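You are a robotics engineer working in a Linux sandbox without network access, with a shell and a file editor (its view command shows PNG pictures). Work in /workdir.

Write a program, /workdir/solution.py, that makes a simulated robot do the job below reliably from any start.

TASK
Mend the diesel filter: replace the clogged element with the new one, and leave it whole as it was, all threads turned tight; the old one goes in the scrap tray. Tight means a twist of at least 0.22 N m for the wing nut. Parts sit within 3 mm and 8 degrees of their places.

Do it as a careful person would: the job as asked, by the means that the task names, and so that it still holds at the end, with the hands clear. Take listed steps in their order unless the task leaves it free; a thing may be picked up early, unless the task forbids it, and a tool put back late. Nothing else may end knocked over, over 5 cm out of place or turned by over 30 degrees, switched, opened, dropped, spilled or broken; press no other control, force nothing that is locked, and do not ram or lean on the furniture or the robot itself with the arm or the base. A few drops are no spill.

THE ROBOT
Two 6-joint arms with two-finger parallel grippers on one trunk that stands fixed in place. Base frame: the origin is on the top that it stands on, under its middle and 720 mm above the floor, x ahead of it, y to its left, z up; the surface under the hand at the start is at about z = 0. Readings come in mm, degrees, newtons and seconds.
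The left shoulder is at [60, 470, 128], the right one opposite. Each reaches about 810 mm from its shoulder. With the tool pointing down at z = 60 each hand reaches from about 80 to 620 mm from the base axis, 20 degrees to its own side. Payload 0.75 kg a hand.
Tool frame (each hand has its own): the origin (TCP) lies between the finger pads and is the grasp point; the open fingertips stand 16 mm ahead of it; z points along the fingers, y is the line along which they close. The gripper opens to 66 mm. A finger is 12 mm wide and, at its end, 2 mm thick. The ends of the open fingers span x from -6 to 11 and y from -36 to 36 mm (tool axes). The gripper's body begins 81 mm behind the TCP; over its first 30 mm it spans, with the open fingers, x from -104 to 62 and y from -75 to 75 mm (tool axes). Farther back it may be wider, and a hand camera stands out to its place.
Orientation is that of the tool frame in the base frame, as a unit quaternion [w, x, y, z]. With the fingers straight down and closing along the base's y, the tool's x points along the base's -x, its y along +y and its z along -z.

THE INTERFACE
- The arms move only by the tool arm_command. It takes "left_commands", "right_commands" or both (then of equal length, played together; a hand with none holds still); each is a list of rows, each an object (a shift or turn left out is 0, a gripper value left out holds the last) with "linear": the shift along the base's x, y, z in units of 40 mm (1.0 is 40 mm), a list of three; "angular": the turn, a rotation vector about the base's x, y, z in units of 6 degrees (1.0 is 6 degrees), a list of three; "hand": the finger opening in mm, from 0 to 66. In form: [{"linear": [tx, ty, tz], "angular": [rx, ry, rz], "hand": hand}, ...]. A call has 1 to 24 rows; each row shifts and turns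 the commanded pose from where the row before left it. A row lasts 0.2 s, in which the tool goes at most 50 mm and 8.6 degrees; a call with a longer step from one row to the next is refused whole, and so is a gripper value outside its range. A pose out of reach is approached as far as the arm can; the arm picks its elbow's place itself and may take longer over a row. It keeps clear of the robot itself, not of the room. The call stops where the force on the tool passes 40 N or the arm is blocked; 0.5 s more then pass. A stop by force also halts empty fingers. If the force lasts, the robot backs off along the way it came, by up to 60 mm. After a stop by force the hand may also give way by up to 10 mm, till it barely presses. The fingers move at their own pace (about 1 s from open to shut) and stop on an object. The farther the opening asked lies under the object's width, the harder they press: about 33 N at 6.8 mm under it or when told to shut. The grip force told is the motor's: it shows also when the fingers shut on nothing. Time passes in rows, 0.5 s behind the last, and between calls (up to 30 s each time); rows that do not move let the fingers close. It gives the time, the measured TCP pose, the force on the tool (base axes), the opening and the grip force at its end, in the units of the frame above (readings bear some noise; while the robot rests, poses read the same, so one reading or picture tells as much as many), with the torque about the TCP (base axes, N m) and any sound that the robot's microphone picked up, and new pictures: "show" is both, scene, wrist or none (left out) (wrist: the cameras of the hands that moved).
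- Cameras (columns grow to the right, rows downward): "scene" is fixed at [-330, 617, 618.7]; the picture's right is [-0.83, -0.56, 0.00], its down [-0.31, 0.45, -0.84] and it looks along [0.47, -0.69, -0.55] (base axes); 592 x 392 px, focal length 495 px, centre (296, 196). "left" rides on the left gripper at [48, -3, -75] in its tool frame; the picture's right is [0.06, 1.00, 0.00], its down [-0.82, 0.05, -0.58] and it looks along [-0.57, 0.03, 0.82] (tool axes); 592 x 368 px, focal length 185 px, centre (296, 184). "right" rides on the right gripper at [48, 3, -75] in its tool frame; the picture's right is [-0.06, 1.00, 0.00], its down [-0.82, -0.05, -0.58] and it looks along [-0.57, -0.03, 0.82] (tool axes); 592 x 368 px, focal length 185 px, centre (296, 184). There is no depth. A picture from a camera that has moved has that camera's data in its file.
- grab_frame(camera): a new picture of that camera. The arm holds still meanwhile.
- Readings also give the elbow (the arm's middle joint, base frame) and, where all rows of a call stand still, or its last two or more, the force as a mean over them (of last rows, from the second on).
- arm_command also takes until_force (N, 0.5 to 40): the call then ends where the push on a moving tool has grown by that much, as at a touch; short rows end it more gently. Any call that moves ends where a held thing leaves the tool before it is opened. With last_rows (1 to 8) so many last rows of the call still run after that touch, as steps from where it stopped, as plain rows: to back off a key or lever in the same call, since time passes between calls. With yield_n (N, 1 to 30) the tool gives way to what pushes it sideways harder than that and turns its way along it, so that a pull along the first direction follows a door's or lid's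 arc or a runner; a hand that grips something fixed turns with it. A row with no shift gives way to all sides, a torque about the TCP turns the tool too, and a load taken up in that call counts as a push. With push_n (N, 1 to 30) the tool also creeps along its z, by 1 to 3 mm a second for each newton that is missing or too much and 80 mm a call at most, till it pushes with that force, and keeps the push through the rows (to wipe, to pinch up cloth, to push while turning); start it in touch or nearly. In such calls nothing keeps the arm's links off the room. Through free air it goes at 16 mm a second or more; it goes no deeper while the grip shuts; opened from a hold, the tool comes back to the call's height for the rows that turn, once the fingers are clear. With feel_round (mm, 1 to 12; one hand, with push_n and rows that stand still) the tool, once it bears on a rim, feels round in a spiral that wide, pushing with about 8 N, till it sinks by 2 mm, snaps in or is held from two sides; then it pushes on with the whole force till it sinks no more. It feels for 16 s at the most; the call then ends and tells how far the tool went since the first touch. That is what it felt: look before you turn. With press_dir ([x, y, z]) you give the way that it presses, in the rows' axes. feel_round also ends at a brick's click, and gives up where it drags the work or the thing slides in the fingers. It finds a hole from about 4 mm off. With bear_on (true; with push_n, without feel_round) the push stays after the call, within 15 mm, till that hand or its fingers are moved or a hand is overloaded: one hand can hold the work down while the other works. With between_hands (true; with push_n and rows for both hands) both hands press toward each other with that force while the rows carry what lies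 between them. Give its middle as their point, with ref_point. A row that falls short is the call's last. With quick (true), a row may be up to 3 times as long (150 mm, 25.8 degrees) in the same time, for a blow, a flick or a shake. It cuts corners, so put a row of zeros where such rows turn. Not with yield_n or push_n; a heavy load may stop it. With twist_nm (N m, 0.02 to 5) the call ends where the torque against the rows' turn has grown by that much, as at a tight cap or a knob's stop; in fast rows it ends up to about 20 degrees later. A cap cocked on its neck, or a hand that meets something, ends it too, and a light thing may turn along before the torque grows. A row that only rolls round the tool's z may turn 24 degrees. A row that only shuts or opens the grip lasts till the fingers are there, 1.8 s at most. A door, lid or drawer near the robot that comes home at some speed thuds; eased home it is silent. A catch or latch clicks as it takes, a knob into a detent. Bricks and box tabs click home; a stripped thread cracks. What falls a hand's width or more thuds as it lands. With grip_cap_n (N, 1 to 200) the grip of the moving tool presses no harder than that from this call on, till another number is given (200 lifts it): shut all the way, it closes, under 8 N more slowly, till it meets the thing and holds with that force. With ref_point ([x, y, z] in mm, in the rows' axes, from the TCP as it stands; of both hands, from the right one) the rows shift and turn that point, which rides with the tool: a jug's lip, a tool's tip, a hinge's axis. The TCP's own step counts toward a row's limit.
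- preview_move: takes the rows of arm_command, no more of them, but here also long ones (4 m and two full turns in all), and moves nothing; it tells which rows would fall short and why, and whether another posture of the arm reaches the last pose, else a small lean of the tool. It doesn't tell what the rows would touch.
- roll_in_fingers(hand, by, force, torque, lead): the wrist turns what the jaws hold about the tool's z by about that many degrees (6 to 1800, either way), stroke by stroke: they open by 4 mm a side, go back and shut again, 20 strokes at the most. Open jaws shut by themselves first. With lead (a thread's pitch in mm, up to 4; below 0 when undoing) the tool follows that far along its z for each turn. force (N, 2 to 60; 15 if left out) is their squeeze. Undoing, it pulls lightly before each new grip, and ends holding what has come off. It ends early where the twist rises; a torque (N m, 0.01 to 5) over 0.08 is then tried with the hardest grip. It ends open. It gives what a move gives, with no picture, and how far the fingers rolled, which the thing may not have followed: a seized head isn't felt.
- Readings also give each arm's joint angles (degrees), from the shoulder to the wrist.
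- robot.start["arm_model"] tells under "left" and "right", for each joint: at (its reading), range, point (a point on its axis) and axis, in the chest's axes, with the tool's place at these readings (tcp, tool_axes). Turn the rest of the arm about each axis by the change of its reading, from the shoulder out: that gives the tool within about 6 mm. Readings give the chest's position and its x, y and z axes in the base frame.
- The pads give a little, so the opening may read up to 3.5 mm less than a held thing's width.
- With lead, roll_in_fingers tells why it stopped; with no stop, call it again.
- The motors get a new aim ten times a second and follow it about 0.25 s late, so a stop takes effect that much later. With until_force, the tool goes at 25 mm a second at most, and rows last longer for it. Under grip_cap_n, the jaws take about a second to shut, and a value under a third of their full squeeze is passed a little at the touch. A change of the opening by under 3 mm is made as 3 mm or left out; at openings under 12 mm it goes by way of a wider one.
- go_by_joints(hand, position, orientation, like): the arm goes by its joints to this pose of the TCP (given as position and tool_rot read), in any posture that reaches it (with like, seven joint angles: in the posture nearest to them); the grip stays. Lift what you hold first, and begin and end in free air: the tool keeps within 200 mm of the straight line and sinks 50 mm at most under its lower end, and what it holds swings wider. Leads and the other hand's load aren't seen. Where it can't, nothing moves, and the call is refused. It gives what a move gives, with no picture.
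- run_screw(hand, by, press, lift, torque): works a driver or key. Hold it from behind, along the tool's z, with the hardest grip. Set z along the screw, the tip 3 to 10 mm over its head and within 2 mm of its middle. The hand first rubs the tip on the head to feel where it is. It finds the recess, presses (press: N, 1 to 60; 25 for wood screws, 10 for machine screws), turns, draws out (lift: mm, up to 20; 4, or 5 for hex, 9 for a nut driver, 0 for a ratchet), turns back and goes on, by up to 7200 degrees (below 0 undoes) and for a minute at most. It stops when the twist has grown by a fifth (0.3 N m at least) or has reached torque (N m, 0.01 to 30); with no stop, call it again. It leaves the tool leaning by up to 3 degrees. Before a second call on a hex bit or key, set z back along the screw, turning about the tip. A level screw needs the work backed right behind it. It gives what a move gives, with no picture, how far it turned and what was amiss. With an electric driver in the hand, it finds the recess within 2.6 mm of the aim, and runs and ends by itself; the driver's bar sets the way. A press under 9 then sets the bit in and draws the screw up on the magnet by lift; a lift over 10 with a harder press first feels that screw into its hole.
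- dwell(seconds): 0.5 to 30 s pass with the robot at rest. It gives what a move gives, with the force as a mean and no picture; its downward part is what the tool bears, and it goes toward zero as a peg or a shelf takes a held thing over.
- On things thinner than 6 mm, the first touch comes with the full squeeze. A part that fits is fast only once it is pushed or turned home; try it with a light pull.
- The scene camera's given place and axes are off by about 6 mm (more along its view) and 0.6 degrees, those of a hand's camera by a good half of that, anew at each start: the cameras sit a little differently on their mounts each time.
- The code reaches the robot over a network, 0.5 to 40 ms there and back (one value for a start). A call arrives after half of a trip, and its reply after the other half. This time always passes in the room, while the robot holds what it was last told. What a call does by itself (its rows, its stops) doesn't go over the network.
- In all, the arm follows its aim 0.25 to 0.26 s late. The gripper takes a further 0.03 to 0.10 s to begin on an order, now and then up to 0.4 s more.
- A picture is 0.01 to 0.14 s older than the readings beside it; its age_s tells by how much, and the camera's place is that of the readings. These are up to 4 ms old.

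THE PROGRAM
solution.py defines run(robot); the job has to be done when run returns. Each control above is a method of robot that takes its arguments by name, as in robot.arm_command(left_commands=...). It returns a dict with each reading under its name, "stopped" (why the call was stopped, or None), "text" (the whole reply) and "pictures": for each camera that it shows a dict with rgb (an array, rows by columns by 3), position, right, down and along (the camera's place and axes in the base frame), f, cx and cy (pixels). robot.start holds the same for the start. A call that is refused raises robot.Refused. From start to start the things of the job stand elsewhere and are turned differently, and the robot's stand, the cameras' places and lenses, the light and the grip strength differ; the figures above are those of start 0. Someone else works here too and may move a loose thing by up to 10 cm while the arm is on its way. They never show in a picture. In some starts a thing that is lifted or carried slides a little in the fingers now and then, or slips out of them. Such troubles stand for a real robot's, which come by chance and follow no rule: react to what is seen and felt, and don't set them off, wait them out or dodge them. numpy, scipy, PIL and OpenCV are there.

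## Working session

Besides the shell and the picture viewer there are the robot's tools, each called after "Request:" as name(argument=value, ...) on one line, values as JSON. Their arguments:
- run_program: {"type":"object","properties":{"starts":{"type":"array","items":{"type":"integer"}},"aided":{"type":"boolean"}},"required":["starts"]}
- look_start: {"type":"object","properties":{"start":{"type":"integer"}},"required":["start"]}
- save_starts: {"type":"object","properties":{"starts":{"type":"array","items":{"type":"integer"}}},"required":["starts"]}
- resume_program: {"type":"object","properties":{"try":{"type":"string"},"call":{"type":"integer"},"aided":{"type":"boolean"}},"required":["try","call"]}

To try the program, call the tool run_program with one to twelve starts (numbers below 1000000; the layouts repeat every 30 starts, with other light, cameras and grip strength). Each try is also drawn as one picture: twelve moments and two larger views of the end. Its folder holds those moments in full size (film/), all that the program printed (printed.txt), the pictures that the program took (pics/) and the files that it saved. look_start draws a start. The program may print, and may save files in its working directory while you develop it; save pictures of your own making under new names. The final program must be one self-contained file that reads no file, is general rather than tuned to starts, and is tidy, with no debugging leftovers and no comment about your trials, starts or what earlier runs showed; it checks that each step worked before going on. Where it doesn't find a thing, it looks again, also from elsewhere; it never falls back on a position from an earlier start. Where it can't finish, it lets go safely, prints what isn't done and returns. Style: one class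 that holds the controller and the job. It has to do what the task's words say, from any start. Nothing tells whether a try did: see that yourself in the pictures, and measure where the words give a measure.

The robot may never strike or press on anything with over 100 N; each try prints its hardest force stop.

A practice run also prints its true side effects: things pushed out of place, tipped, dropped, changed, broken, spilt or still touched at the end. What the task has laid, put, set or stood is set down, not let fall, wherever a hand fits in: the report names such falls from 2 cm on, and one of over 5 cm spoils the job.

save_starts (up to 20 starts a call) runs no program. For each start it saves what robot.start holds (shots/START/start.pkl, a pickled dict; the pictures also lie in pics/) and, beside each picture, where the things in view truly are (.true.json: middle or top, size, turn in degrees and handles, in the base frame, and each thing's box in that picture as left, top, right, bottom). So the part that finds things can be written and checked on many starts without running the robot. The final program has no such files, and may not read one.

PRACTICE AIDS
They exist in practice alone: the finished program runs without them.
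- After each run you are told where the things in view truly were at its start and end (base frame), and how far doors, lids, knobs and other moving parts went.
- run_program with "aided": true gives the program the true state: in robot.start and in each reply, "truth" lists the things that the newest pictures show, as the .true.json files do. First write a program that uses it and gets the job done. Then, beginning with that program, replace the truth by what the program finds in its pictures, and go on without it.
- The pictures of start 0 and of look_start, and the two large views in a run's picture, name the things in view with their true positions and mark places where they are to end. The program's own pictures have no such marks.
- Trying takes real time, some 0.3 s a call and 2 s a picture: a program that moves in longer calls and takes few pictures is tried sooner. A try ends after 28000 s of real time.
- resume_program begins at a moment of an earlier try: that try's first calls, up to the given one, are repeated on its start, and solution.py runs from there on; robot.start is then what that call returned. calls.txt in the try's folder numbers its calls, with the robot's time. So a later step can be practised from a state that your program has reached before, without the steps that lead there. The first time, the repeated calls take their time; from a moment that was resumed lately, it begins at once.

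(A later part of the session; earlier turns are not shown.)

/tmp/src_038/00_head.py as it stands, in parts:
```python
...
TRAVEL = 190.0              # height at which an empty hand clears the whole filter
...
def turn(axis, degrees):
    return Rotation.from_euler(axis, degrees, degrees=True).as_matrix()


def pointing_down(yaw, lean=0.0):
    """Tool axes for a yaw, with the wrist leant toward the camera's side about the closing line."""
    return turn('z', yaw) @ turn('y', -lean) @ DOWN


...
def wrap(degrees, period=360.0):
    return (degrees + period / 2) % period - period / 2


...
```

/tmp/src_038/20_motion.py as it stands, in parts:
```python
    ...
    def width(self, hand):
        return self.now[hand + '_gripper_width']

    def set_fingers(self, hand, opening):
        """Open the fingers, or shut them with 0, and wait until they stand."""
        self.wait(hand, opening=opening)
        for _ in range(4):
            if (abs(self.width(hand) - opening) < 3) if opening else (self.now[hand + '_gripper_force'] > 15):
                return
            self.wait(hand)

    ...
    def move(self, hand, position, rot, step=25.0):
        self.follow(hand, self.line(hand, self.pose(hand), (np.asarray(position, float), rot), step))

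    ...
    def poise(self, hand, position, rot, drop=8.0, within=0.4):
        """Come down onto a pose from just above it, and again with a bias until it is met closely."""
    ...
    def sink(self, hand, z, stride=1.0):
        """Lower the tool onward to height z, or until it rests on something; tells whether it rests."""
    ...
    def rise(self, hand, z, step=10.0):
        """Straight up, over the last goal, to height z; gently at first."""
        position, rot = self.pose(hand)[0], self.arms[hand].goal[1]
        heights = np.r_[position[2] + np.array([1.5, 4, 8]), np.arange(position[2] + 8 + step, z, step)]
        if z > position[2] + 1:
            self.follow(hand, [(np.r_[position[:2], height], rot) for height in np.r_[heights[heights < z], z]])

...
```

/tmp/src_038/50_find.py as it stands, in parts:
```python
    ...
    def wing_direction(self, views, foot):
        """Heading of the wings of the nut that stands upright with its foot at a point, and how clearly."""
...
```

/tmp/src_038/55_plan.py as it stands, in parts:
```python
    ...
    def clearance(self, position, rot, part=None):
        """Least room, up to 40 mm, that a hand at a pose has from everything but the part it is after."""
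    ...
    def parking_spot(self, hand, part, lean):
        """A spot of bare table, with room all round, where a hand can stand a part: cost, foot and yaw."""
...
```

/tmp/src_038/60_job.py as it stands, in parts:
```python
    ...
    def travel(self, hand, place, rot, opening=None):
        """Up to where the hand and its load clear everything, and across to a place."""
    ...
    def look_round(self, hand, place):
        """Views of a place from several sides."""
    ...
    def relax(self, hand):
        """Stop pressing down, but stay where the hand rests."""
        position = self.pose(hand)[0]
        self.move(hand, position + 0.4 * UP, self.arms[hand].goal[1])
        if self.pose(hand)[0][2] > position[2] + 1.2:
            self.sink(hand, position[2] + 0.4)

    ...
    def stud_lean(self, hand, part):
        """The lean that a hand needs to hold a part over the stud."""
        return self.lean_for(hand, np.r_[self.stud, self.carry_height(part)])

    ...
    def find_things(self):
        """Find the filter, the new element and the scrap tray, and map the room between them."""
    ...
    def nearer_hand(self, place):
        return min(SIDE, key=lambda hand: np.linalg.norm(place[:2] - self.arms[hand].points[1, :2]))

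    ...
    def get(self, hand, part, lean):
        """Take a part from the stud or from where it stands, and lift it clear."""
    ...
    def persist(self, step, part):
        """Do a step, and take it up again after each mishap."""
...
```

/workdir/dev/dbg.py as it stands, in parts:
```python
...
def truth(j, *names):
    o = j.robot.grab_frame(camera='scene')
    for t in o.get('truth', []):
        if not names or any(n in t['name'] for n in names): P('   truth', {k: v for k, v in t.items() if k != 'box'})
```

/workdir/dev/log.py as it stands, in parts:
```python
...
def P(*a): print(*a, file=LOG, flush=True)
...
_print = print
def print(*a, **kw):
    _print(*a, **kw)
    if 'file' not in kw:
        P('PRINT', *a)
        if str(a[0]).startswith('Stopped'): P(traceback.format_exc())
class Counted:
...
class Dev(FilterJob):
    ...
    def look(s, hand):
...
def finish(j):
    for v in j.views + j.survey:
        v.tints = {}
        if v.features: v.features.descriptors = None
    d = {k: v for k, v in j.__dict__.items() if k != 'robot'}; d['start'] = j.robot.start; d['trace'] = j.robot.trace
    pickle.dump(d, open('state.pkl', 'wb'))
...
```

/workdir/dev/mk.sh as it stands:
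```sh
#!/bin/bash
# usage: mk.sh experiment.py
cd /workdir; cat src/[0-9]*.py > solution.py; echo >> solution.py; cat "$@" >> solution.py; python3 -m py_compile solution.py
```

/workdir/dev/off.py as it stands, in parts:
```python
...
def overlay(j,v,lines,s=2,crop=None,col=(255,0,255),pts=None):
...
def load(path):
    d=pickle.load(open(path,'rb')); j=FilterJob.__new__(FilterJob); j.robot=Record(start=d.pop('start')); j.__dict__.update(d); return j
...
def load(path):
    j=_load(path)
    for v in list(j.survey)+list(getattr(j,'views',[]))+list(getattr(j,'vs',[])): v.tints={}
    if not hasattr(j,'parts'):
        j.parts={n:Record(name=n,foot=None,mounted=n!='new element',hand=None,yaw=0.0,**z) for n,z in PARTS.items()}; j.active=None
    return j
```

Request:
run_program(starts=[29,56,10,61,62,63,64,65], aided=true)

```text
start 29: the program ran to its end; ended at 312 s after 208 calls; force stops 0; side effects: none; picture: runs/039_start29/film.png
truly, at the start (base frame, mm): filter head middle [135.0, 33.0, 72.0], turned 99.0 degrees; new element middle [123.0, -259.0, 39.0], turned -158.0 degrees; filter cover middle [135.0, 33.0, 87.0], turned 99.0 degrees; wing nut middle [135.0, 33.0, 147.0], turned 99.0 degrees; scrap tray middle [136.0, 253.0, 18.0], turned 61.0 degrees
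truly, at the end (base frame, mm): filter head middle [135.0, 33.0, 72.0], turned 99.0 degrees; new element middle [119.0, -221.0, 31.0], turned 169.0 degrees; filter cover middle [135.0, 33.0, 87.0], turned 99.0 degrees; wing nut middle [135.0, 33.0, 147.0], turned 99.0 degrees; scrap top [136.0, 253.0, 4.0], turned 61.0 degrees; filter board middle [105.0, -200.0, 11.0], turned 92.0 degrees; scrap tray middle [136.0, 253.0, 18.0], turned 61.0 degrees; thick short bolt middle [-302.0, -419.0, 11.0], turned -113.0 degrees; thin short bolt middle [-328.0, -455.0, 9.0], turned -75.0 degrees; big nut middle [-319.0, -471.0, 9.0], turned 110.0 degrees; leaflet middle [-247.0, -34.0, 133.0], turned 108.0 degrees
cycle 9 t253 the new element has left the fingers at [ 118.   -266.71  144.1 ] -> ([119.0, -221.0, 31.0], 90)
END the new element does not show 312.4

start 56: the program ran to its end; ended at 342 s after 267 calls; force stops 0; side effects: df new is still touched; picture: runs/039_start56/film.png
truly, at the start (base frame, mm): filter head middle [239.0, -35.0, 72.0], turned -81.0 degrees; new element middle [177.0, 244.0, 39.0], turned 76.0 degrees; filter cover middle [239.0, -35.0, 87.0], turned -81.0 degrees; wing nut middle [239.0, -35.0, 147.0], turned -81.0 degrees; scrap top [51.0, -249.0, 4.0], turned -109.0 degrees; thick short bolt middle [502.0, 419.0, 11.0], turned 67.0 degrees; big nut middle [519.0, 471.0, 9.0], turned -70.0 degrees; thin short bolt middle [528.0, 455.0, 9.0], turned 105.0 degrees; ball stud middle [594.0, 462.0, 16.0], turned to -0.0 degrees (shut 0.0, open 22.0); bolt nut middle [611.0, 520.0, 12.0], turned -94.0 degrees; ball joint middle [630.0, 447.0, 14.0], turned 122.0 degrees; long bright bolt middle [638.0, 494.0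, 13.0], turned 86.0 degrees; leaflet middle [458.0, -79.0, 133.0], turned -93.0 degrees; longer dark bolt middle [649.0, 517.0, 13.0], turned -94.0 degrees; longest bolt middle [665.0, 538.0, 12.0], turned 85.0 degrees; bolt nut middle [653.0, 574.0, 12.0], turned -97.0 degrees
truly, at the end (base frame, mm): filter head middle [239.0, -35.0, 72.0], turned -81.0 degrees; new element middle [177.0, 244.0, 39.0], turned 83.0 degrees; filter cover middle [239.0, -35.0, 87.0], turned -81.0 degrees; copper washer middle [239.0, -35.0, 135.0], turned -81.0 degrees; wing nut middle [239.0, -35.0, 147.0], turned -81.0 degrees; scrap top [51.0, -249.0, 4.0], turned -109.0 degrees; filter board middle [118.0, 229.0, 11.0], turned -90.0 degrees; scrap tray middle [51.0, -249.0, 18.0], turned -109.0 degrees; thick short bolt middle [502.0, 419.0, 11.0], turned 67.0 degrees; leaflet middle [458.0, -79.0, 133.0], turned -93.0 degrees; thin short bolt middle [528.0, 455.0, 9.0], turned 105.0 degrees; big nut middle [519.0, 471.0, 9.0], turned -70.0 degrees
truly, parts that move: ball stud turns from 0 (shut) to 22 (open) degrees: -0 at the start, -0 to -0 on the way, -0 at the end
up0 t100 w42.8 fit 0.55 sw 0 sh [-4.  0. 17.] true tilt 5 dz -16
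back0 t104 w42.8 fit 0.57 sw 0 sh [0. 0. 0.] true tilt 5 dz 1
up2 t161 w41.0 fit 0.65 sw 0 sh [3.2 0.  7. ] true tilt 0 dz -8
up8 t287 w41.0 fit 0.70 sw 4 sh [-0.8  0.   6. ] true tilt 5 dz -6 342.1

start 10: the program ran to its end; ended at 260 s after 175 calls; force stops 0; side effects: df new is still touched; picture: runs/039_start10/film.png
truly, at the start (base frame, mm): filter head middle [231.0, -34.0, 72.0], turned -106.0 degrees; new element middle [76.0, 189.0, 39.0], turned 159.0 degrees; filter cover middle [231.0, -34.0, 87.0], turned -106.0 degrees; copper washer middle [231.0, -34.0, 135.0], turned -106.0 degrees; wing nut middle [231.0, -34.0, 147.0], turned -106.0 degrees; scrap top [53.0, -192.0, 4.0], turned -81.0 degrees; leaflet middle [471.0, -47.0, 133.0], turned -94.0 degrees; filter board middle [112.0, 179.0, 11.0], turned -91.0 degrees; scrap tray middle [53.0, -192.0, 18.0], turned -81.0 degrees
truly, at the end (base frame, mm): filter head middle [231.0, -34.0, 72.0], turned -106.0 degrees; new element middle [78.0, 187.0, 39.0], turned 152.0 degrees; filter cover middle [231.0, -34.0, 87.0], turned -106.0 degrees; copper washer middle [231.0, -34.0, 135.0], turned -106.0 degrees; wing nut middle [231.0, -34.0, 147.0], turned -106.0 degrees; scrap top [53.0, -192.0, 4.0], turned -81.0 degrees; filter board middle [111.0, 179.0, 11.0], turned -92.0 degrees; scrap tray middle [53.0, -192.0, 18.0], turned -81.0 degrees; leaflet middle [471.0, -47.0, 133.0], turned -94.0 degrees
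nothing 260.2

start 61: the program ran to its end; ended at 255 s after 169 calls; force stops 0; side effects: df new is still touched; picture: runs/039_start61/film.png
truly, at the start (base frame, mm): filter head middle [221.0, -49.0, 72.0], turned -93.0 degrees; new element middle [86.0, 207.0, 39.0], turned 1.0 degrees; filter cover middle [221.0, -49.0, 87.0], turned -93.0 degrees; wing nut middle [221.0, -49.0, 147.0], turned -93.0 degrees; scrap top [98.0, -265.0, 4.0], turned -109.0 degrees; big nut middle [519.0, 421.0, 9.0], turned -70.0 degrees; thick short bolt middle [502.0, 369.0, 11.0], turned 67.0 degrees; thin short bolt middle [528.0, 405.0, 9.0], turned 105.0 degrees; ball stud middle [594.0, 412.0, 16.0], turned to -0.0 degrees (shut 0.0, open 22.0); leaflet middle [425.0, -78.0, 133.0], turned -98.0 degrees; bolt nut middle [611.0, 470.0, 12.0], turned -94.0 degrees; ball joint middle [630.0, 397.0, 14.0], turned 122.0 degrees; long bright bolt middle [638.0, 444.0, 13.0], turned 86.0 degrees; longer dark bolt middle [649.0, 467.0, 13.0], turned -94.0 degrees; longest bolt middle [665.0, 488.0, 12.0], turned 85.0 degrees; bolt nut middle [653.0, 524.0, 12.0], turned -97.0 degrees
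truly, at the end (base frame, mm): filter head middle [221.0, -49.0, 72.0], turned -93.0 degrees; new element middle [87.0, 208.0, 39.0], turned -2.0 degrees; filter cover middle [221.0, -49.0, 87.0], turned -93.0 degrees; copper washer middle [221.0, -49.0, 135.0], turned -93.0 degrees; wing nut middle [221.0, -49.0, 147.0], turned -93.0 degrees; scrap top [98.0, -265.0, 4.0], turned -109.0 degrees; filter board middle [127.0, 144.0, 11.0], turned -90.0 degrees; scrap tray middle [98.0, -265.0, 18.0], turned -109.0 degrees; leaflet middle [425.0, -78.0, 133.0], turned -98.0 degrees; thick short bolt middle [502.0, 369.0, 11.0], turned 67.0 degrees
truly, parts that move: ball stud turns from 0 (shut) to 22 (open) degrees: -0 at the start, -0 to -0 on the way, -0 at the end
nothing 254.8

start 62: the program ran to its end; ended at 267 s after 175 calls; force stops 0; side effects: df new is still touched; picture: runs/039_start62/film.png
truly, at the start (base frame, mm): filter head middle [142.0, -41.0, 72.0], turned -65.0 degrees; new element middle [159.0, 156.0, 39.0], turned 49.0 degrees; filter cover middle [142.0, -41.0, 87.0], turned -65.0 degrees; wing nut middle [142.0, -41.0, 147.0], turned -65.0 degrees; scrap top [77.0, -271.0, 4.0], turned -84.0 degrees; thick short bolt middle [502.0, 419.0, 11.0], turned 67.0 degrees; big nut middle [519.0, 471.0, 9.0], turned -70.0 degrees; thin short bolt middle [528.0, 455.0, 9.0], turned 105.0 degrees; ball stud middle [594.0, 462.0, 16.0], turned to -0.0 degrees (shut 0.0, open 22.0); bolt nut middle [611.0, 520.0, 12.0], turned -94.0 degrees; ball joint middle [630.0, 447.0, 14.0], turned 122.0 degrees; scrap tray middle [77.0, -271.0, 18.0], turned -84.0 degrees; long bright bolt middle [638.0, 494.0, 13.0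], turned 86.0 degrees; longer dark bolt middle [649.0, 517.0, 13.0], turned -94.0 degrees; longest bolt middle [665.0, 538.0, 12.0], turned 85.0 degrees; bolt nut middle [672.0, 492.0, 13.0], turned 86.0 degrees
truly, at the end (base frame, mm): filter head middle [142.0, -41.0, 72.0], turned -65.0 degrees; new element middle [159.0, 158.0, 39.0], turned 52.0 degrees; filter cover middle [142.0, -41.0, 87.0], turned -65.0 degrees; copper washer middle [142.0, -41.0, 135.0], turned -65.0 degrees; wing nut middle [142.0, -41.0, 147.0], turned -65.0 degrees; scrap top [77.0, -271.0, 4.0], turned -84.0 degrees; filter board middle [130.0, 217.0, 11.0], turned -94.0 degrees; scrap tray middle [77.0, -271.0, 18.0], turned -84.0 degrees; leaflet middle [453.0, -77.0, 133.0], turned -91.0 degrees; thick short bolt middle [502.0, 419.0, 11.0], turned 67.0 degrees
truly, parts that move: ball stud turns from 0 (shut) to 22 (open) degrees: -0 at the start, -0 to -0 on the way, -0 at the end
nothing 266.5

start 63: the program ran to its end; ended at 254 s after 168 calls; force stops 0; side effects: df new is still touched; picture: runs/039_start63/film.png
truly, at the start (base frame, mm): filter head middle [129.0, 31.0, 72.0], turned -101.0 degrees; new element middle [34.0, 212.0, 39.0], turned 145.0 degrees; filter cover middle [129.0, 31.0, 87.0], turned -101.0 degrees; copper washer middle [129.0, 31.0, 135.0], turned -101.0 degrees; wing nut middle [129.0, 31.0, 147.0], turned -101.0 degrees; scrap top [99.0, -169.0, 4.0], turned -80.0 degrees; leaflet middle [395.0, 74.0, 133.0], turned -80.0 degrees; scrap tray middle [99.0, -169.0, 18.0], turned -80.0 degrees; filter board middle [34.0, 242.0, 11.0], turned -70.0 degrees
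truly, at the end (base frame, mm): filter head middle [129.0, 31.0, 72.0], turned -101.0 degrees; new element middle [35.0, 211.0, 39.0], turned 147.0 degrees; filter cover middle [129.0, 31.0, 87.0], turned -101.0 degrees; copper washer middle [129.0, 31.0, 135.0], turned -101.0 degrees; wing nut middle [129.0, 31.0, 147.0], turned -101.0 degrees; scrap top [99.0, -169.0, 4.0], turned -80.0 degrees; filter board middle [34.0, 242.0, 11.0], turned -70.0 degrees; scrap tray middle [99.0, -169.0, 18.0], turned -80.0 degrees; leaflet middle [395.0, 74.0, 133.0], turned -80.0 degrees
nothing 253.8

start 64: the program ran to its end; ended at 253 s after 167 calls; force stops 0; side effects: df new is still touched; picture: runs/039_start64/film.png
truly, at the start (base frame, mm): filter head middle [175.0, 33.0, 72.0], turned -106.0 degrees; new element middle [119.0, 301.0, 39.0], turned -39.0 degrees; filter cover middle [175.0, 33.0, 87.0], turned -106.0 degrees; copper washer middle [175.0, 33.0, 135.0], turned -106.0 degrees; wing nut middle [175.0, 33.0, 147.0], turned -106.0 degrees; scrap top [146.0, -172.0, 4.0], turned -62.0 degrees; leaflet middle [453.0, -1.0, 133.0], turned -81.0 degrees; scrap tray middle [146.0, -172.0, 18.0], turned -62.0 degrees; filter board middle [163.0, 244.0, 11.0], turned -83.0 degrees
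truly, at the end (base frame, mm): filter head middle [175.0, 33.0, 72.0], turned -106.0 degrees; new element middle [119.0, 300.0, 39.0], turned -39.0 degrees; filter cover middle [175.0, 33.0, 87.0], turned -106.0 degrees; copper washer middle [175.0, 33.0, 135.0], turned -106.0 degrees; wing nut middle [175.0, 33.0, 147.0], turned -106.0 degrees; scrap top [146.0, -172.0, 4.0], turned -62.0 degrees; filter board middle [163.0, 244.0, 11.0], turned -83.0 degrees; scrap tray middle [146.0, -172.0, 18.0], turned -62.0 degrees; thick short bolt middle [502.0, 469.0, 11.0], turned 67.0 degrees; leaflet middle [453.0, -1.0, 133.0], turned -81.0 degrees
nothing 253.0

start 65: the program ran to its end; ended at 268 s after 174 calls; force stops 0; side effects: df new is still touched; picture: runs/039_start65/film.png
truly, at the start (base frame, mm): filter head middle [160.0, 31.0, 72.0], turned -85.0 degrees; new element middle [74.0, 301.0, 39.0], turned 161.0 degrees; filter cover middle [160.0, 31.0, 87.0], turned -85.0 degrees; copper washer middle [160.0, 31.0, 135.0], turned -85.0 degrees; wing nut middle [160.0, 31.0, 147.0], turned -85.0 degrees; scrap top [86.0, -226.0, 4.0], turned -118.0 degrees; leaflet middle [406.0, 53.0, 133.0], turned -107.0 degrees; scrap tray middle [86.0, -226.0, 18.0], turned -118.0 degrees; filter board middle [78.0, 244.0, 11.0], turned -82.0 degrees
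truly, at the end (base frame, mm): filter head middle [160.0, 31.0, 72.0], turned -85.0 degrees; new element middle [75.0, 299.0, 39.0], turned 165.0 degrees; filter cover middle [160.0, 31.0, 87.0], turned -85.0 degrees; copper washer middle [160.0, 31.0, 135.0], turned -85.0 degrees; wing nut middle [160.0, 31.0, 147.0], turned -85.0 degrees; scrap top [86.0, -226.0, 4.0], turned -118.0 degrees; filter board middle [78.0, 243.0, 11.0], turned -82.0 degrees; scrap tray middle [86.0, -226.0, 18.0], turned -118.0 degrees; leaflet middle [406.0, 53.0, 133.0], turned -107.0 degrees; thick short bolt middle [452.0, 469.0, 11.0], turned 67.0 degrees; pebble middle [561.0, -297.0, 4.0], turned -13.0 degrees; thin short bolt middle [478.0, 505.0, 9.0], turned 105.0 degrees
nothing 267.6
```

```bash
cd /workdir; cat > /tmp/a.py <<'E'
exec(open('/workdir/dev/off.py').read())
j=load('runs/039_start29/state.pkl'); ims=[]
for v in j.views[-10:-6]:
    t=v.truth.get('new element'); print(t)
    c=np.array(t['centre']); d=turn('z',t['yaw'])[:,0]
    ims.append(overlay(j,v,[np.array([c,c+40*d])],s=2,crop=(c,80)))
j=load('runs/038_start56/state.pkl')
for v in j.views[-9:-5]:
    t=v.truth.get('copper washer'); print(t)
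    if not t: continue
    c=np.array(t['centre']); d=turn('z',t['yaw'])[:,0]
    ims.append(overlay(j,v,[np.array([c+15*d,c+40*d])],s=4,crop=(c,40)))
cv2.imwrite('/tmp/m.png',np.vstack([np.hstack((ims+[ims[0]*0]*4)[k:k+4]) for k in (0,4)])[...,::-1])
E
python3 /tmp/a.py; grep -n "PRINT\|!!" runs/039_start29/out.txt | head; tail -45 runs/039_start29/out.txt | cut -c1-150 | head -12
```

```text
{'name': 'new element', 'centre': [119.0, -221.0, 31.0], 'size': [46.0, 44.0, 60.0], 'yaw': 169.0, 'tilt': 90, 'foot_top_z': [0.0, 62.0]}
{'name': 'new element', 'centre': [119.0, -221.0, 31.0], 'size': [46.0, 44.0, 60.0], 'yaw': 169.0, 'tilt': 90, 'foot_top_z': [0.0, 62.0]}
{'name': 'new element', 'centre': [119.0, -221.0, 31.0], 'size': [46.0, 44.0, 60.0], 'yaw': 169.0, 'tilt': 90, 'foot_top_z': [0.0, 62.0]}
{'name': 'new element', 'centre': [119.0, -221.0, 31.0], 'size': [46.0, 44.0, 60.0], 'yaw': 169.0, 'tilt': 90, 'foot_top_z': [0.0, 62.0]}
{'name': 'copper washer', 'centre': [273.0, -231.0, 11.0], 'size': [24.0, 24.0, 3.0], 'yaw': 100.0, 'tilt': 90, 'foot_top_z': [-5.0, 27.0]}
{'name': 'copper washer', 'centre': [273.0, -231.0, 11.0], 'size': [24.0, 24.0, 3.0], 'yaw': 100.0, 'tilt': 90, 'foot_top_z': [-5.0, 27.0]}
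{'name': 'copper washer', 'centre': [273.0, -231.0, 11.0], 'size': [24.0, 24.0, 3.0], 'yaw': 100.0, 'tilt': 90, 'foot_top_z': [-5.0, 27.0]}
{'name': 'copper washer', 'centre': [273.0, -231.0, 11.0], 'size': [24.0, 24.0, 3.0], 'yaw': 100.0, 'tilt': 90, 'foot_top_z': [-5.0, 27.0]}
85:      !! call 165 ['heard: thud']
      view 43 call 195 tcp [ 178.85 -334.05  189.52] | head [135, 33, 72] y99 t0; new [119, -221, 31] y169 t90; cover [135, 33, 87] y99 t0; washer [13
    spot_part (new element, [ 118.   -266.71    0.  ], 200) -> ([ 118.   -221.91    0.  ], 0.17) 
    spot_part (new element, [ 118.   -266.71    9.  ], 200) -> ([ 132.   -233.11    9.  ], 0.18) 
    > look_round (right, [  48.   -336.71]) [call 195, 292 s]
      view 44 call 200 tcp [  58.25 -340.15  189.49] | head [135, 33, 72] y99 t0; new [119, -221, 31] y169 t90; cover [135, 33, 87] y99 t0; nut [135, 
      view 45 call 204 tcp [  47.66 -326.62  190.62] | head [135, 33, 72] y99 t0; new [119, -221, 31] y169 t90; cover [135, 33, 87] y99 t0; washer [13
      view 46 call 208 tcp [  39.42 -341.13  189.17] | head [135, 33, 72] y99 t0; new [119, -221, 31] y169 t90; cover [135, 33, 87] y99 t0; nut [135, 
    spot_part (new element, [ 118.   -266.71    0.  ], 250) -> ([ 11.6  -51.11   0.  ], 0.20) 
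    spot_part (new element, [ 118.   -266.71    9.  ], 250) -> ([ 13.   -65.11   9.  ], 0.20) 
Traceback (most recent call last):
  File "solution.py", line 1553, in run
    j.follow(hand, j.line(hand, j.pose(hand), (p + 12 * UP, r), 20) + j.line(hand, (p + 12 * UP, r), (p + 0.5 * UP, r), 3))
```

View /tmp/m.png

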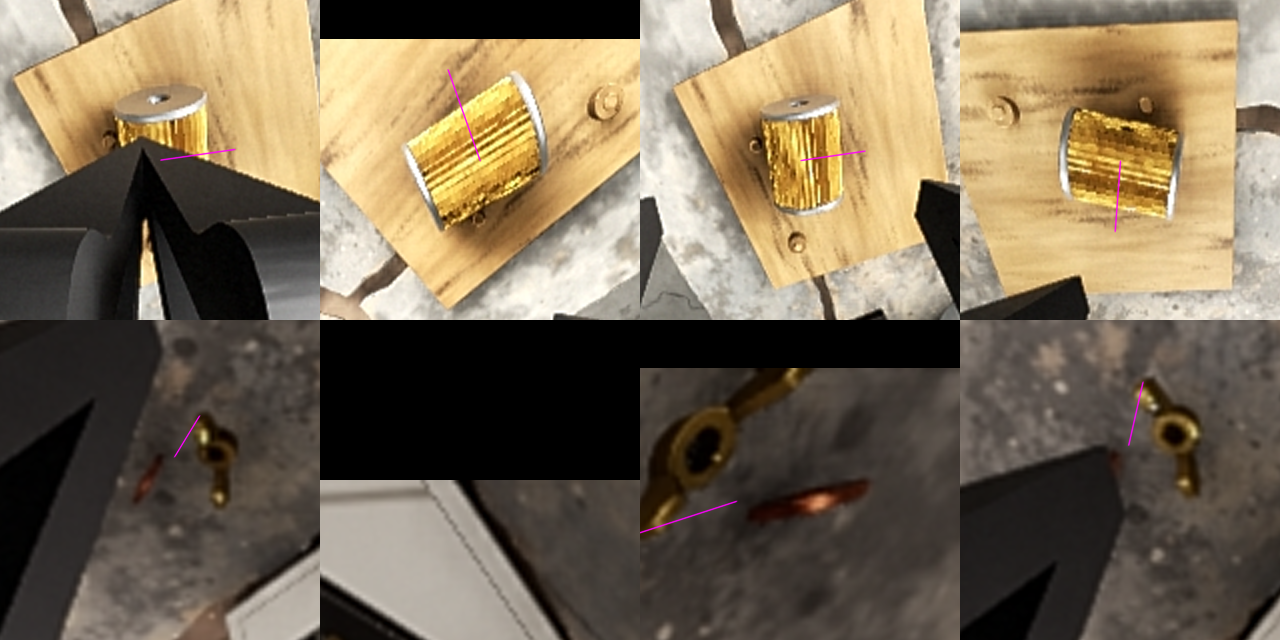

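```bash
cd /workdir; cat > dev/exp_drop.py <<'E'

TN = {'washer': 'copper washer', 'cover': 'filter cover', 'old element': 'clogged element', 'spring': 'filter spring'}
def run(robot):
    j = Dev(Counted(robot)); j.views = []; j.names = []; j.snaps = {}; j.robot.job = j; j.drops = []
    rng = np.random.default_rng(int(robot.start['left_position'][0] * 10)); log = []
    def close(hand, place, z):
        views, heading = [], j.heading(hand, place)
        for offset in (-110, 0, 110):
            rot = pointing_down(heading + offset); position = np.r_[place[:2], z] + 5 * rot[:, 0]
            while j.clearance(position, rot, part) < 10 and position[2] < TRAVEL: position[2] += 15
            j.travel(hand, position, rot, 66); j.move(hand, position, rot); views.append(j.look(hand))
        return views
    try:
        j.find_things()
        for n in ('wing nut', 'washer', 'cover', 'spring'): j.persist(j.strip, j.parts[n])
        for name, count in (('wing nut', 4), ('spring', 2), ('washer', 1), ('old element', 1), ('new element', 1), ('cover', 1)):
            part = j.parts[name]; t = None
            for k in range(count):
                try:
                    hand = j.nearer_hand(part.foot)
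                    if t is None or t['tilt'] < 10: j.get(hand, part, j.stud_lean(hand, part) if part.mounted else 0)
                    else:
                        c = np.array(t['centre']); yaw = t['yaw'] + 90
                        if name == 'wing nut': yaw = j.wing_direction(near, np.r_[c[:2], -12])[0] - 90
                        h = j.heading(hand, c); rot = pointing_down(h + wrap(yaw - h, 180))
                        j.travel(hand, c, rot, 60); j.poise(hand, np.r_[c[:2], 45], rot); j.sink(hand, 10, stride=10); j.relax(hand); j.set_fingers(hand, 0)
                        log.append('  regrip width %.1f' % j.width(hand))
                        if j.width(hand) < 2: break
                        j.rise(hand, TRAVEL)
                    j.arms[hand].load = None
                    _, foot, yaw = j.parking_spot(hand, part, 0); rot = pointing_down(yaw + rng.uniform(-30, 30), rng.uniform(0, 25))
                    j.travel(hand, foot, rot); z = rng.uniform(110, 190) + part.grip - 20
                    j.move(hand, np.r_[foot[:2], z], rot); j.set_fingers(hand, 66)
                    far = j.look_round(hand, foot); t = next((v.truth[TN.get(name, name)] for v in far if TN.get(name, name) in v.truth), None)
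                    if t is None: log.append(name + ' lost'); break
                    c = np.array(t['centre']); log.append('%s from z %.0f moved %.0f -> %s yaw %d tilt %d' % (name, z, np.linalg.norm(c[:2] - foot[:2]), c, t['yaw'], t['tilt']))
                    part.foot = np.r_[c[:2], 0]; near = close(hand, c, 75 if part.height < 50 else 130)
                    if name == 'wing nut': part.yaw = t['yaw'] - 90
                    j.drops.append(Record(name=name, at=foot, truth=t, far=far, near=near, call=j.robot.n))
                except Trouble as m: log.append('%s: %s' % (name, m)); j.set_fingers(hand, 66); j.arms[hand].load = None; break
    except Exception as e: P(traceback.format_exc()); log.append('END %s' % e)
    _print('\n'.join(log) or 'nothing', j.now['time_s'])
    finish(j)
E
bash dev/mk.sh dev/log.py dev/exp_drop.py
```

```text
(no output)
```

Request:
run_program(starts=[46,61,64,72], aided=true)

```text
start 46: the program ran to its end; ended at 1108 s after 764 calls; force stops 0; side effects: df old was dropped, not set down; picture: runs/040_start46/film.png
truly, at the start (base frame, mm): filter head middle [129.0, 14.0, 72.0], turned -101.0 degrees; new element middle [92.0, 222.0, 39.0], turned -74.0 degrees; filter cover middle [129.0, 14.0, 87.0], turned -101.0 degrees; copper washer middle [129.0, 14.0, 135.0], turned -101.0 degrees; wing nut middle [129.0, 14.0, 147.0], turned -101.0 degrees; scrap top [45.0, -200.0, 4.0], turned -83.0 degrees; leaflet middle [374.0, -16.0, 133.0], turned -96.0 degrees; scrap tray middle [45.0, -200.0, 18.0], turned -83.0 degrees; filter board middle [28.0, 265.0, 11.0], turned -72.0 degrees
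truly, at the end (base frame, mm): filter head middle [129.0, 18.0, 72.0], turned -101.0 degrees; new element middle [191.0, 163.0, 22.0], turned -107.0 degrees; filter spring middle [138.0, -206.0, 10.0], turned 56.0 degrees; filter cover middle [438.0, 249.0, 29.0], turned -110.0 degrees; copper washer middle [182.0, 325.0, 2.0], turned -47.0 degrees; wing nut middle [171.0, 45.0, 19.0], turned -31.0 degrees; clogged element middle [229.0, 224.0, 30.0], turned -29.0 degrees; scrap top [45.0, -200.0, 4.0], turned -83.0 degrees; thick short bolt middle [452.0, 469.0, 11.0], turned 67.0 degrees; leaflet middle [380.0, -22.0, 133.0], turned -98.0 degrees; thin short bolt middle [478.0, 505.0, 9.0], turned 105.0 degrees; big nut middle [469.0, 521.0, 9.0], turned -70.0 degrees; ball joint middle [580.0, 497.0, 14.0], turned 122.0 degrees; ball stud middle [544.0, 512.0, 16.0], turned to -0.0 degrees (shut 0.0, open 22.0); parts tray middle [618.0, 466.0, 14.0], turned -51.0 degrees; long bright bolt middle [588.0, 544.0, 13.0], turned 86.0 degrees
truly, parts that move: ball stud turns from 0 (shut) to 22 (open) degrees: -0 at the start, -0 to -0 on the way, -0 at the end
wing nut from z 170 moved 156 -> [190.   4.  11.] yaw 61 tilt 63
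  regrip width 12.5
wing nut from z 180 moved 84 -> [143. 177.  11.] yaw 130 tilt 0
wing nut from z 116 moved 30 -> [227. 126.   8.] yaw 168 tilt 90
  regrip width 41.6
wing nut: the left arm did not get there: stopped in row 15 (left hand): the held thing left the tool; the commanded pose is now the measured one
spring from z 124 moved 76 -> [216. -56.   8.] yaw 60 tilt 90
  regrip width 16.1
spring from z 168 moved 105 -> [ 138. -206.   10.] yaw 56 tilt 0
washer from z 123 moved 52 -> [182. 325.   2.] yaw -47 tilt 180
old element from z 164 moved 29 -> [229. 224.  30.] yaw -29 tilt 0
new element from z 144 moved 65 -> [191. 163.  22.] yaw -107 tilt 90
cover from z 215 moved 98 -> [438. 249.  29.] yaw -110 tilt 90 1107.6

start 61: the program ran to its end; ended at 1056 s after 750 calls; force stops 1, the hardest at 59 N; side effects: df old was dropped, not set down; picture: runs/040_start61/film.png
truly, at the start (base frame, mm): filter head middle [221.0, -49.0, 72.0], turned -93.0 degrees; new element middle [86.0, 207.0, 39.0], turned 1.0 degrees; filter cover middle [221.0, -49.0, 87.0], turned -93.0 degrees; wing nut middle [221.0, -49.0, 147.0], turned -93.0 degrees; scrap top [98.0, -265.0, 4.0], turned -109.0 degrees; big nut middle [519.0, 421.0, 9.0], turned -70.0 degrees; thick short bolt middle [502.0, 369.0, 11.0], turned 67.0 degrees; thin short bolt middle [528.0, 405.0, 9.0], turned 105.0 degrees; ball stud middle [594.0, 412.0, 16.0], turned to -0.0 degrees (shut 0.0, open 22.0); leaflet middle [425.0, -78.0, 133.0], turned -98.0 degrees; bolt nut middle [611.0, 470.0, 12.0], turned -94.0 degrees; ball joint middle [630.0, 397.0, 14.0], turned 122.0 degrees; long bright bolt middle [638.0, 444.0, 13.0], turned 86.0 degrees; longer dark bolt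 middle [649.0, 467.0, 13.0], turned -94.0 degrees; longest bolt middle [665.0, 488.0, 12.0], turned 85.0 degrees; bolt nut middle [653.0, 524.0, 12.0], turned -97.0 degrees
truly, at the end (base frame, mm): filter head middle [221.0, -49.0, 72.0], turned -93.0 degrees; new element middle [283.0, 67.0, 22.0], turned 11.0 degrees; filter cover middle [130.0, -46.0, 29.0], turned -8.0 degrees; copper washer middle [238.0, -336.0, 2.0], turned -165.0 degrees; wing nut middle [237.0, -207.0, 8.0], turned -169.0 degrees; clogged element middle [368.0, -325.0, 22.0], turned -41.0 degrees; scrap top [98.0, -265.0, 4.0], turned -109.0 degrees; filter board middle [127.0, 144.0, 11.0], turned -90.0 degrees; scrap tray middle [98.0, -265.0, 18.0], turned -109.0 degrees; leaflet middle [442.0, -87.0, 133.0], turned -94.0 degrees; thick short bolt middle [502.0, 369.0, 11.0], turned 67.0 degrees; thin short bolt middle [528.0, 405.0, 9.0], turned 105.0 degrees; big nut middle [519.0, 421.0, 9.0], turned -70.0 degrees
truly, parts that move: ball stud turns from 0 (shut) to 22 (open) degrees: -0 at the start, -0 to -0 on the way, -0 at the end
wing nut from z 166 moved 44 -> [ 243. -260.   11.] yaw -61 tilt 0
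wing nut from z 162 moved 28 -> [ 266. -194.    8.] yaw -11 tilt 90
  regrip width 41.9
wing nut from z 119 moved 87 -> [ 231. -131.   16.] yaw 56 tilt 140
  regrip width 27.9
wing nut from z 156 moved 11 -> [ 241. -208.    8.] yaw -171 tilt 90
spring from z 119 moved 126 -> [ 434. -357.    8.] yaw -116 tilt 90
spring: the right arm did not get there: stopped in row 4 (right hand): the force on the tool passed its limit at 59 N (the readings are from after the stop); the commanded pose is now the measured one
washer from z 168 moved 39 -> [ 238. -336.    2.] yaw -165 tilt 180
old element from z 173 moved 61 -> [ 367. -322.   22.] yaw -36 tilt 90
new element from z 149 moved 66 -> [283.  67.  22.] yaw 11 tilt 90
cover from z 194 moved 97 -> [130. -46.  29.] yaw -8 tilt 90 1055.5

start 64: the program ran to its end; ended at 713 s after 528 calls; force stops 0; side effects: df old was dropped, not set down; picture: runs/040_start64/film.png
truly, at the start (base frame, mm): filter head middle [175.0, 33.0, 72.0], turned -106.0 degrees; new element middle [119.0, 301.0, 39.0], turned -39.0 degrees; filter cover middle [175.0, 33.0, 87.0], turned -106.0 degrees; copper washer middle [175.0, 33.0, 135.0], turned -106.0 degrees; wing nut middle [175.0, 33.0, 147.0], turned -106.0 degrees; scrap top [146.0, -172.0, 4.0], turned -62.0 degrees; leaflet middle [453.0, -1.0, 133.0], turned -81.0 degrees; scrap tray middle [146.0, -172.0, 18.0], turned -62.0 degrees; filter board middle [163.0, 244.0, 11.0], turned -83.0 degrees
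truly, at the end (base frame, mm): filter head middle [175.0, 33.0, 72.0], turned -106.0 degrees; new element middle [454.0, 305.0, 22.0], turned 80.0 degrees; filter spring middle [303.0, -129.0, 8.0], turned 3.0 degrees; filter cover middle [118.0, 99.0, 37.0], turned -99.0 degrees; copper washer middle [288.0, 358.0, 2.0], turned -70.0 degrees; wing nut middle [412.0, 252.0, 11.0], turned -8.0 degrees; clogged element middle [309.0, 72.0, 22.0], turned -159.0 degrees; scrap top [146.0, -172.0, 4.0], turned -62.0 degrees; filter board middle [163.0, 244.0, 11.0], turned -83.0 degrees; scrap tray middle [146.0, -172.0, 18.0], turned -62.0 degrees; leaflet middle [453.0, -1.0, 133.0], turned -81.0 degrees
truly, parts that move: ball stud turns from 0 (shut) to 22 (open) degrees: -0 at the start, -0 to -0 on the way, -0 at the end
wing nut: the wing nut does not stand where it should
spring from z 170 moved 263 -> [ 303. -129.    8.] yaw 3 tilt 90
spring: the left hand cannot reach [296. -23. 190.]
washer from z 116 moved 4 -> [288. 358.   2.] yaw -70 tilt 0
old element from z 208 moved 76 -> [309.  72.  22.] yaw -159 tilt 90
new element from z 195 moved 75 -> [454. 305.  22.] yaw 80 tilt 90
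cover from z 194 moved 97 -> [118.  99.  37.] yaw -99 tilt 78 712.5

start 72: the program ran to its end; ended at 1144 s after 787 calls; force stops 0; side effects: df old was dropped, not set down; picture: runs/040_start72/film.png
truly, at the start (base frame, mm): filter head middle [153.0, -33.0, 72.0], turned 112.0 degrees; new element middle [133.0, -282.0, 39.0], turned -57.0 degrees; filter cover middle [153.0, -33.0, 87.0], turned 112.0 degrees; wing nut middle [153.0, -33.0, 147.0], turned 112.0 degrees; scrap top [191.0, 182.0, 4.0], turned 66.0 degrees; scrap tray middle [191.0, 182.0, 18.0], turned 66.0 degrees; filter board middle [179.0, -266.0, 11.0], turned 95.0 degrees
truly, at the end (base frame, mm): filter head middle [153.0, -33.0, 72.0], turned 112.0 degrees; new element middle [246.0, -326.0, 30.0], turned 15.0 degrees; filter spring middle [204.0, -126.0, 8.0], turned -40.0 degrees; filter cover middle [74.0, 134.0, 29.0], turned 33.0 degrees; copper washer middle [26.0, -228.0, 2.0], turned -84.0 degrees; wing nut middle [133.0, -81.0, 20.0], turned 4.0 degrees; clogged element middle [75.0, -178.0, 26.0], turned 40.0 degrees; scrap top [192.0, 182.0, 4.0], turned 66.0 degrees; scrap tray middle [192.0, 182.0, 18.0], turned 66.0 degrees; leaflet middle [-175.0, -19.0, 133.0], turned 86.0 degrees; filter board middle [179.0, -265.0, 11.0], turned 95.0 degrees
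Trying again: the spring has left the fingers.
wing nut from z 175 moved 17 -> [  39. -143.   11.] yaw 0 tilt 0
wing nut from z 186 moved 4 -> [  56. -148.   11.] yaw -115 tilt 0
wing nut from z 190 moved 166 -> [ 221. -157.   11.] yaw -11 tilt 0
wing nut from z 121 moved 99 -> [133. -81.  20.] yaw 4 tilt 90
spring from z 116 moved 71 -> [ 126. -154.    8.] yaw 45 tilt 90
  regrip width 14.7
spring: the right arm did not get there: stopped in row 12 (right hand): the held thing left the tool; the commanded pose is now the measured one
washer from z 156 moved 13 -> [  26. -228.    2.] yaw -84 tilt 180
old element from z 144 moved 71 -> [  75. -177.   26.] yaw 40 tilt 81
new element from z 219 moved 64 -> [ 246. -326.   30.] yaw 15 tilt 89
cover from z 207 moved 61 -> [ 74. 134.  29.] yaw 33 tilt 90 1144.1
```

```bash
cd /workdir; cat > /tmp/a.py <<'E'
exec(open('/workdir/dev/off.py').read())
ims=[]
for s in (46,61,64,72):
    j=load('runs/040_start%d/state.pkl'%s)
    for d in j.drops:
        if d.name=='wing nut' and d.truth['tilt']>10 or d.name=='spring':
            c=np.array(d.truth['centre'])
            for v in d.near[:3]:
                im=cv2.resize(overlay(j,v,[],s=4,crop=(c,9000/np.linalg.norm(v.position-c)*0.65)),(170,170),interpolation=cv2.INTER_AREA); cv2.putText(im,'%d t%d y%d'%(s,d.truth['tilt'],d.truth['yaw']),(2,12),0,0.4,(255,0,0)); ims.append(im)
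ims+= [ims[0]*0]*(-len(ims)%9)
cv2.imwrite('/tmp/m.png',np.vstack([np.hstack(ims[k:k+9]) for k in range(0,len(ims),9)])[...,::-1])
E
python3 /tmp/a.py; grep -n "!!" runs/040_start61/out.txt | grep -v thud | cut -c1-200; grep -n -B6 "passed its limit" runs/040_start61/out.txt | cut -c1-140 | head -20; grep -B8 -A12 "PRINT" runs/040_start72/out.txt | cut -c1-150
```

```text
      poise (right, [151.39 -28.16 141.  ], R) -> None | n4 at [151.08 -28.19 140.75] F [0.2, 4.1, 2.1] w 34.3 g 0 miss [-0.31 -0.03 -0.25]
      sink (right, 121.00) -> False | n3 at [150.58 -27.75 120.65] F [-0.1, 1.0, 2.9] w 34.3 g 0
      shut_on (right, spring) -> None | n1 at [150.33 -28.54 117.94] F [-0.9, -3.6, 2.0] w 15.4 g 33
  > set_down (right, [ 260. -120.    0.], R) [call 281, 362 s]
    HELD spring thought 171.6 true 172.0 tilt 0
    view 37 call 285 tcp [ 260.88 -119.89  189.58] | head [153, -33, 72] y112 t0; new [133, -282, 39] y-57 t0; spring [262, -125, 182] y124 t0; cover 
    fit_held (view, spring) -> ([ 0.05  0.23 18.54], [ 0.02  0.   -1.  ], 0.44) 
      !! call 286 ['heard: thud']
PRINT Trying again: the spring has left the fingers.
> recover (spring) [call 287, 368 s]
  > search (right, spring) [call 288, 370 s]
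    > look_round (right, [ 260.   -119.87]) [call 288, 370 s]
      view 38 call 293 tcp [ 266.11 -127.19  189.22] | head [153, -33, 72] y112 t0; new [133, -282, 39] y-57 t0; spring [262, -123, 10] y125 t0; cover
      view 39 call 297 tcp [ 264.98 -111.46  189.74] | head [153, -33, 72] y112 t0; new [133, -282, 39] y-57 t0; spring [262, -123, 10] y125 t0; cover
      view 40 call 301 tcp [ 249.12 -117.22  190.28] | head [153, -33, 72] y112 t0; new [133, -282, 39] y-57 t0; spring [262, -123, 10] y125 t0; cover
    spot_part (spring, [ 260.   -119.87    0.  ], 130) -> ([ 262.8  -117.77    0.  ], 0.64) 
    spot_part (spring, [ 260.   -119.87    9.  ], 130) -> ([ 262.8  -118.47    9.  ], 0.55) 
    fit_part (spring, [ 262.8  -117.77    0.  ]) -> [ 263.13 -118.22   -8.04] 
> strip (spring) [call 301, 389 s]
> fetch (right, wing nut, 0) [call 301, 389 s]
  view 41 call 307 tcp [  58.86 -143.41   76.32] | head [153, -33, 72] y112 t0; new [133, -282, 39] y-57 t0; spring [262, -123, 10] y125 t0; cover [61
```

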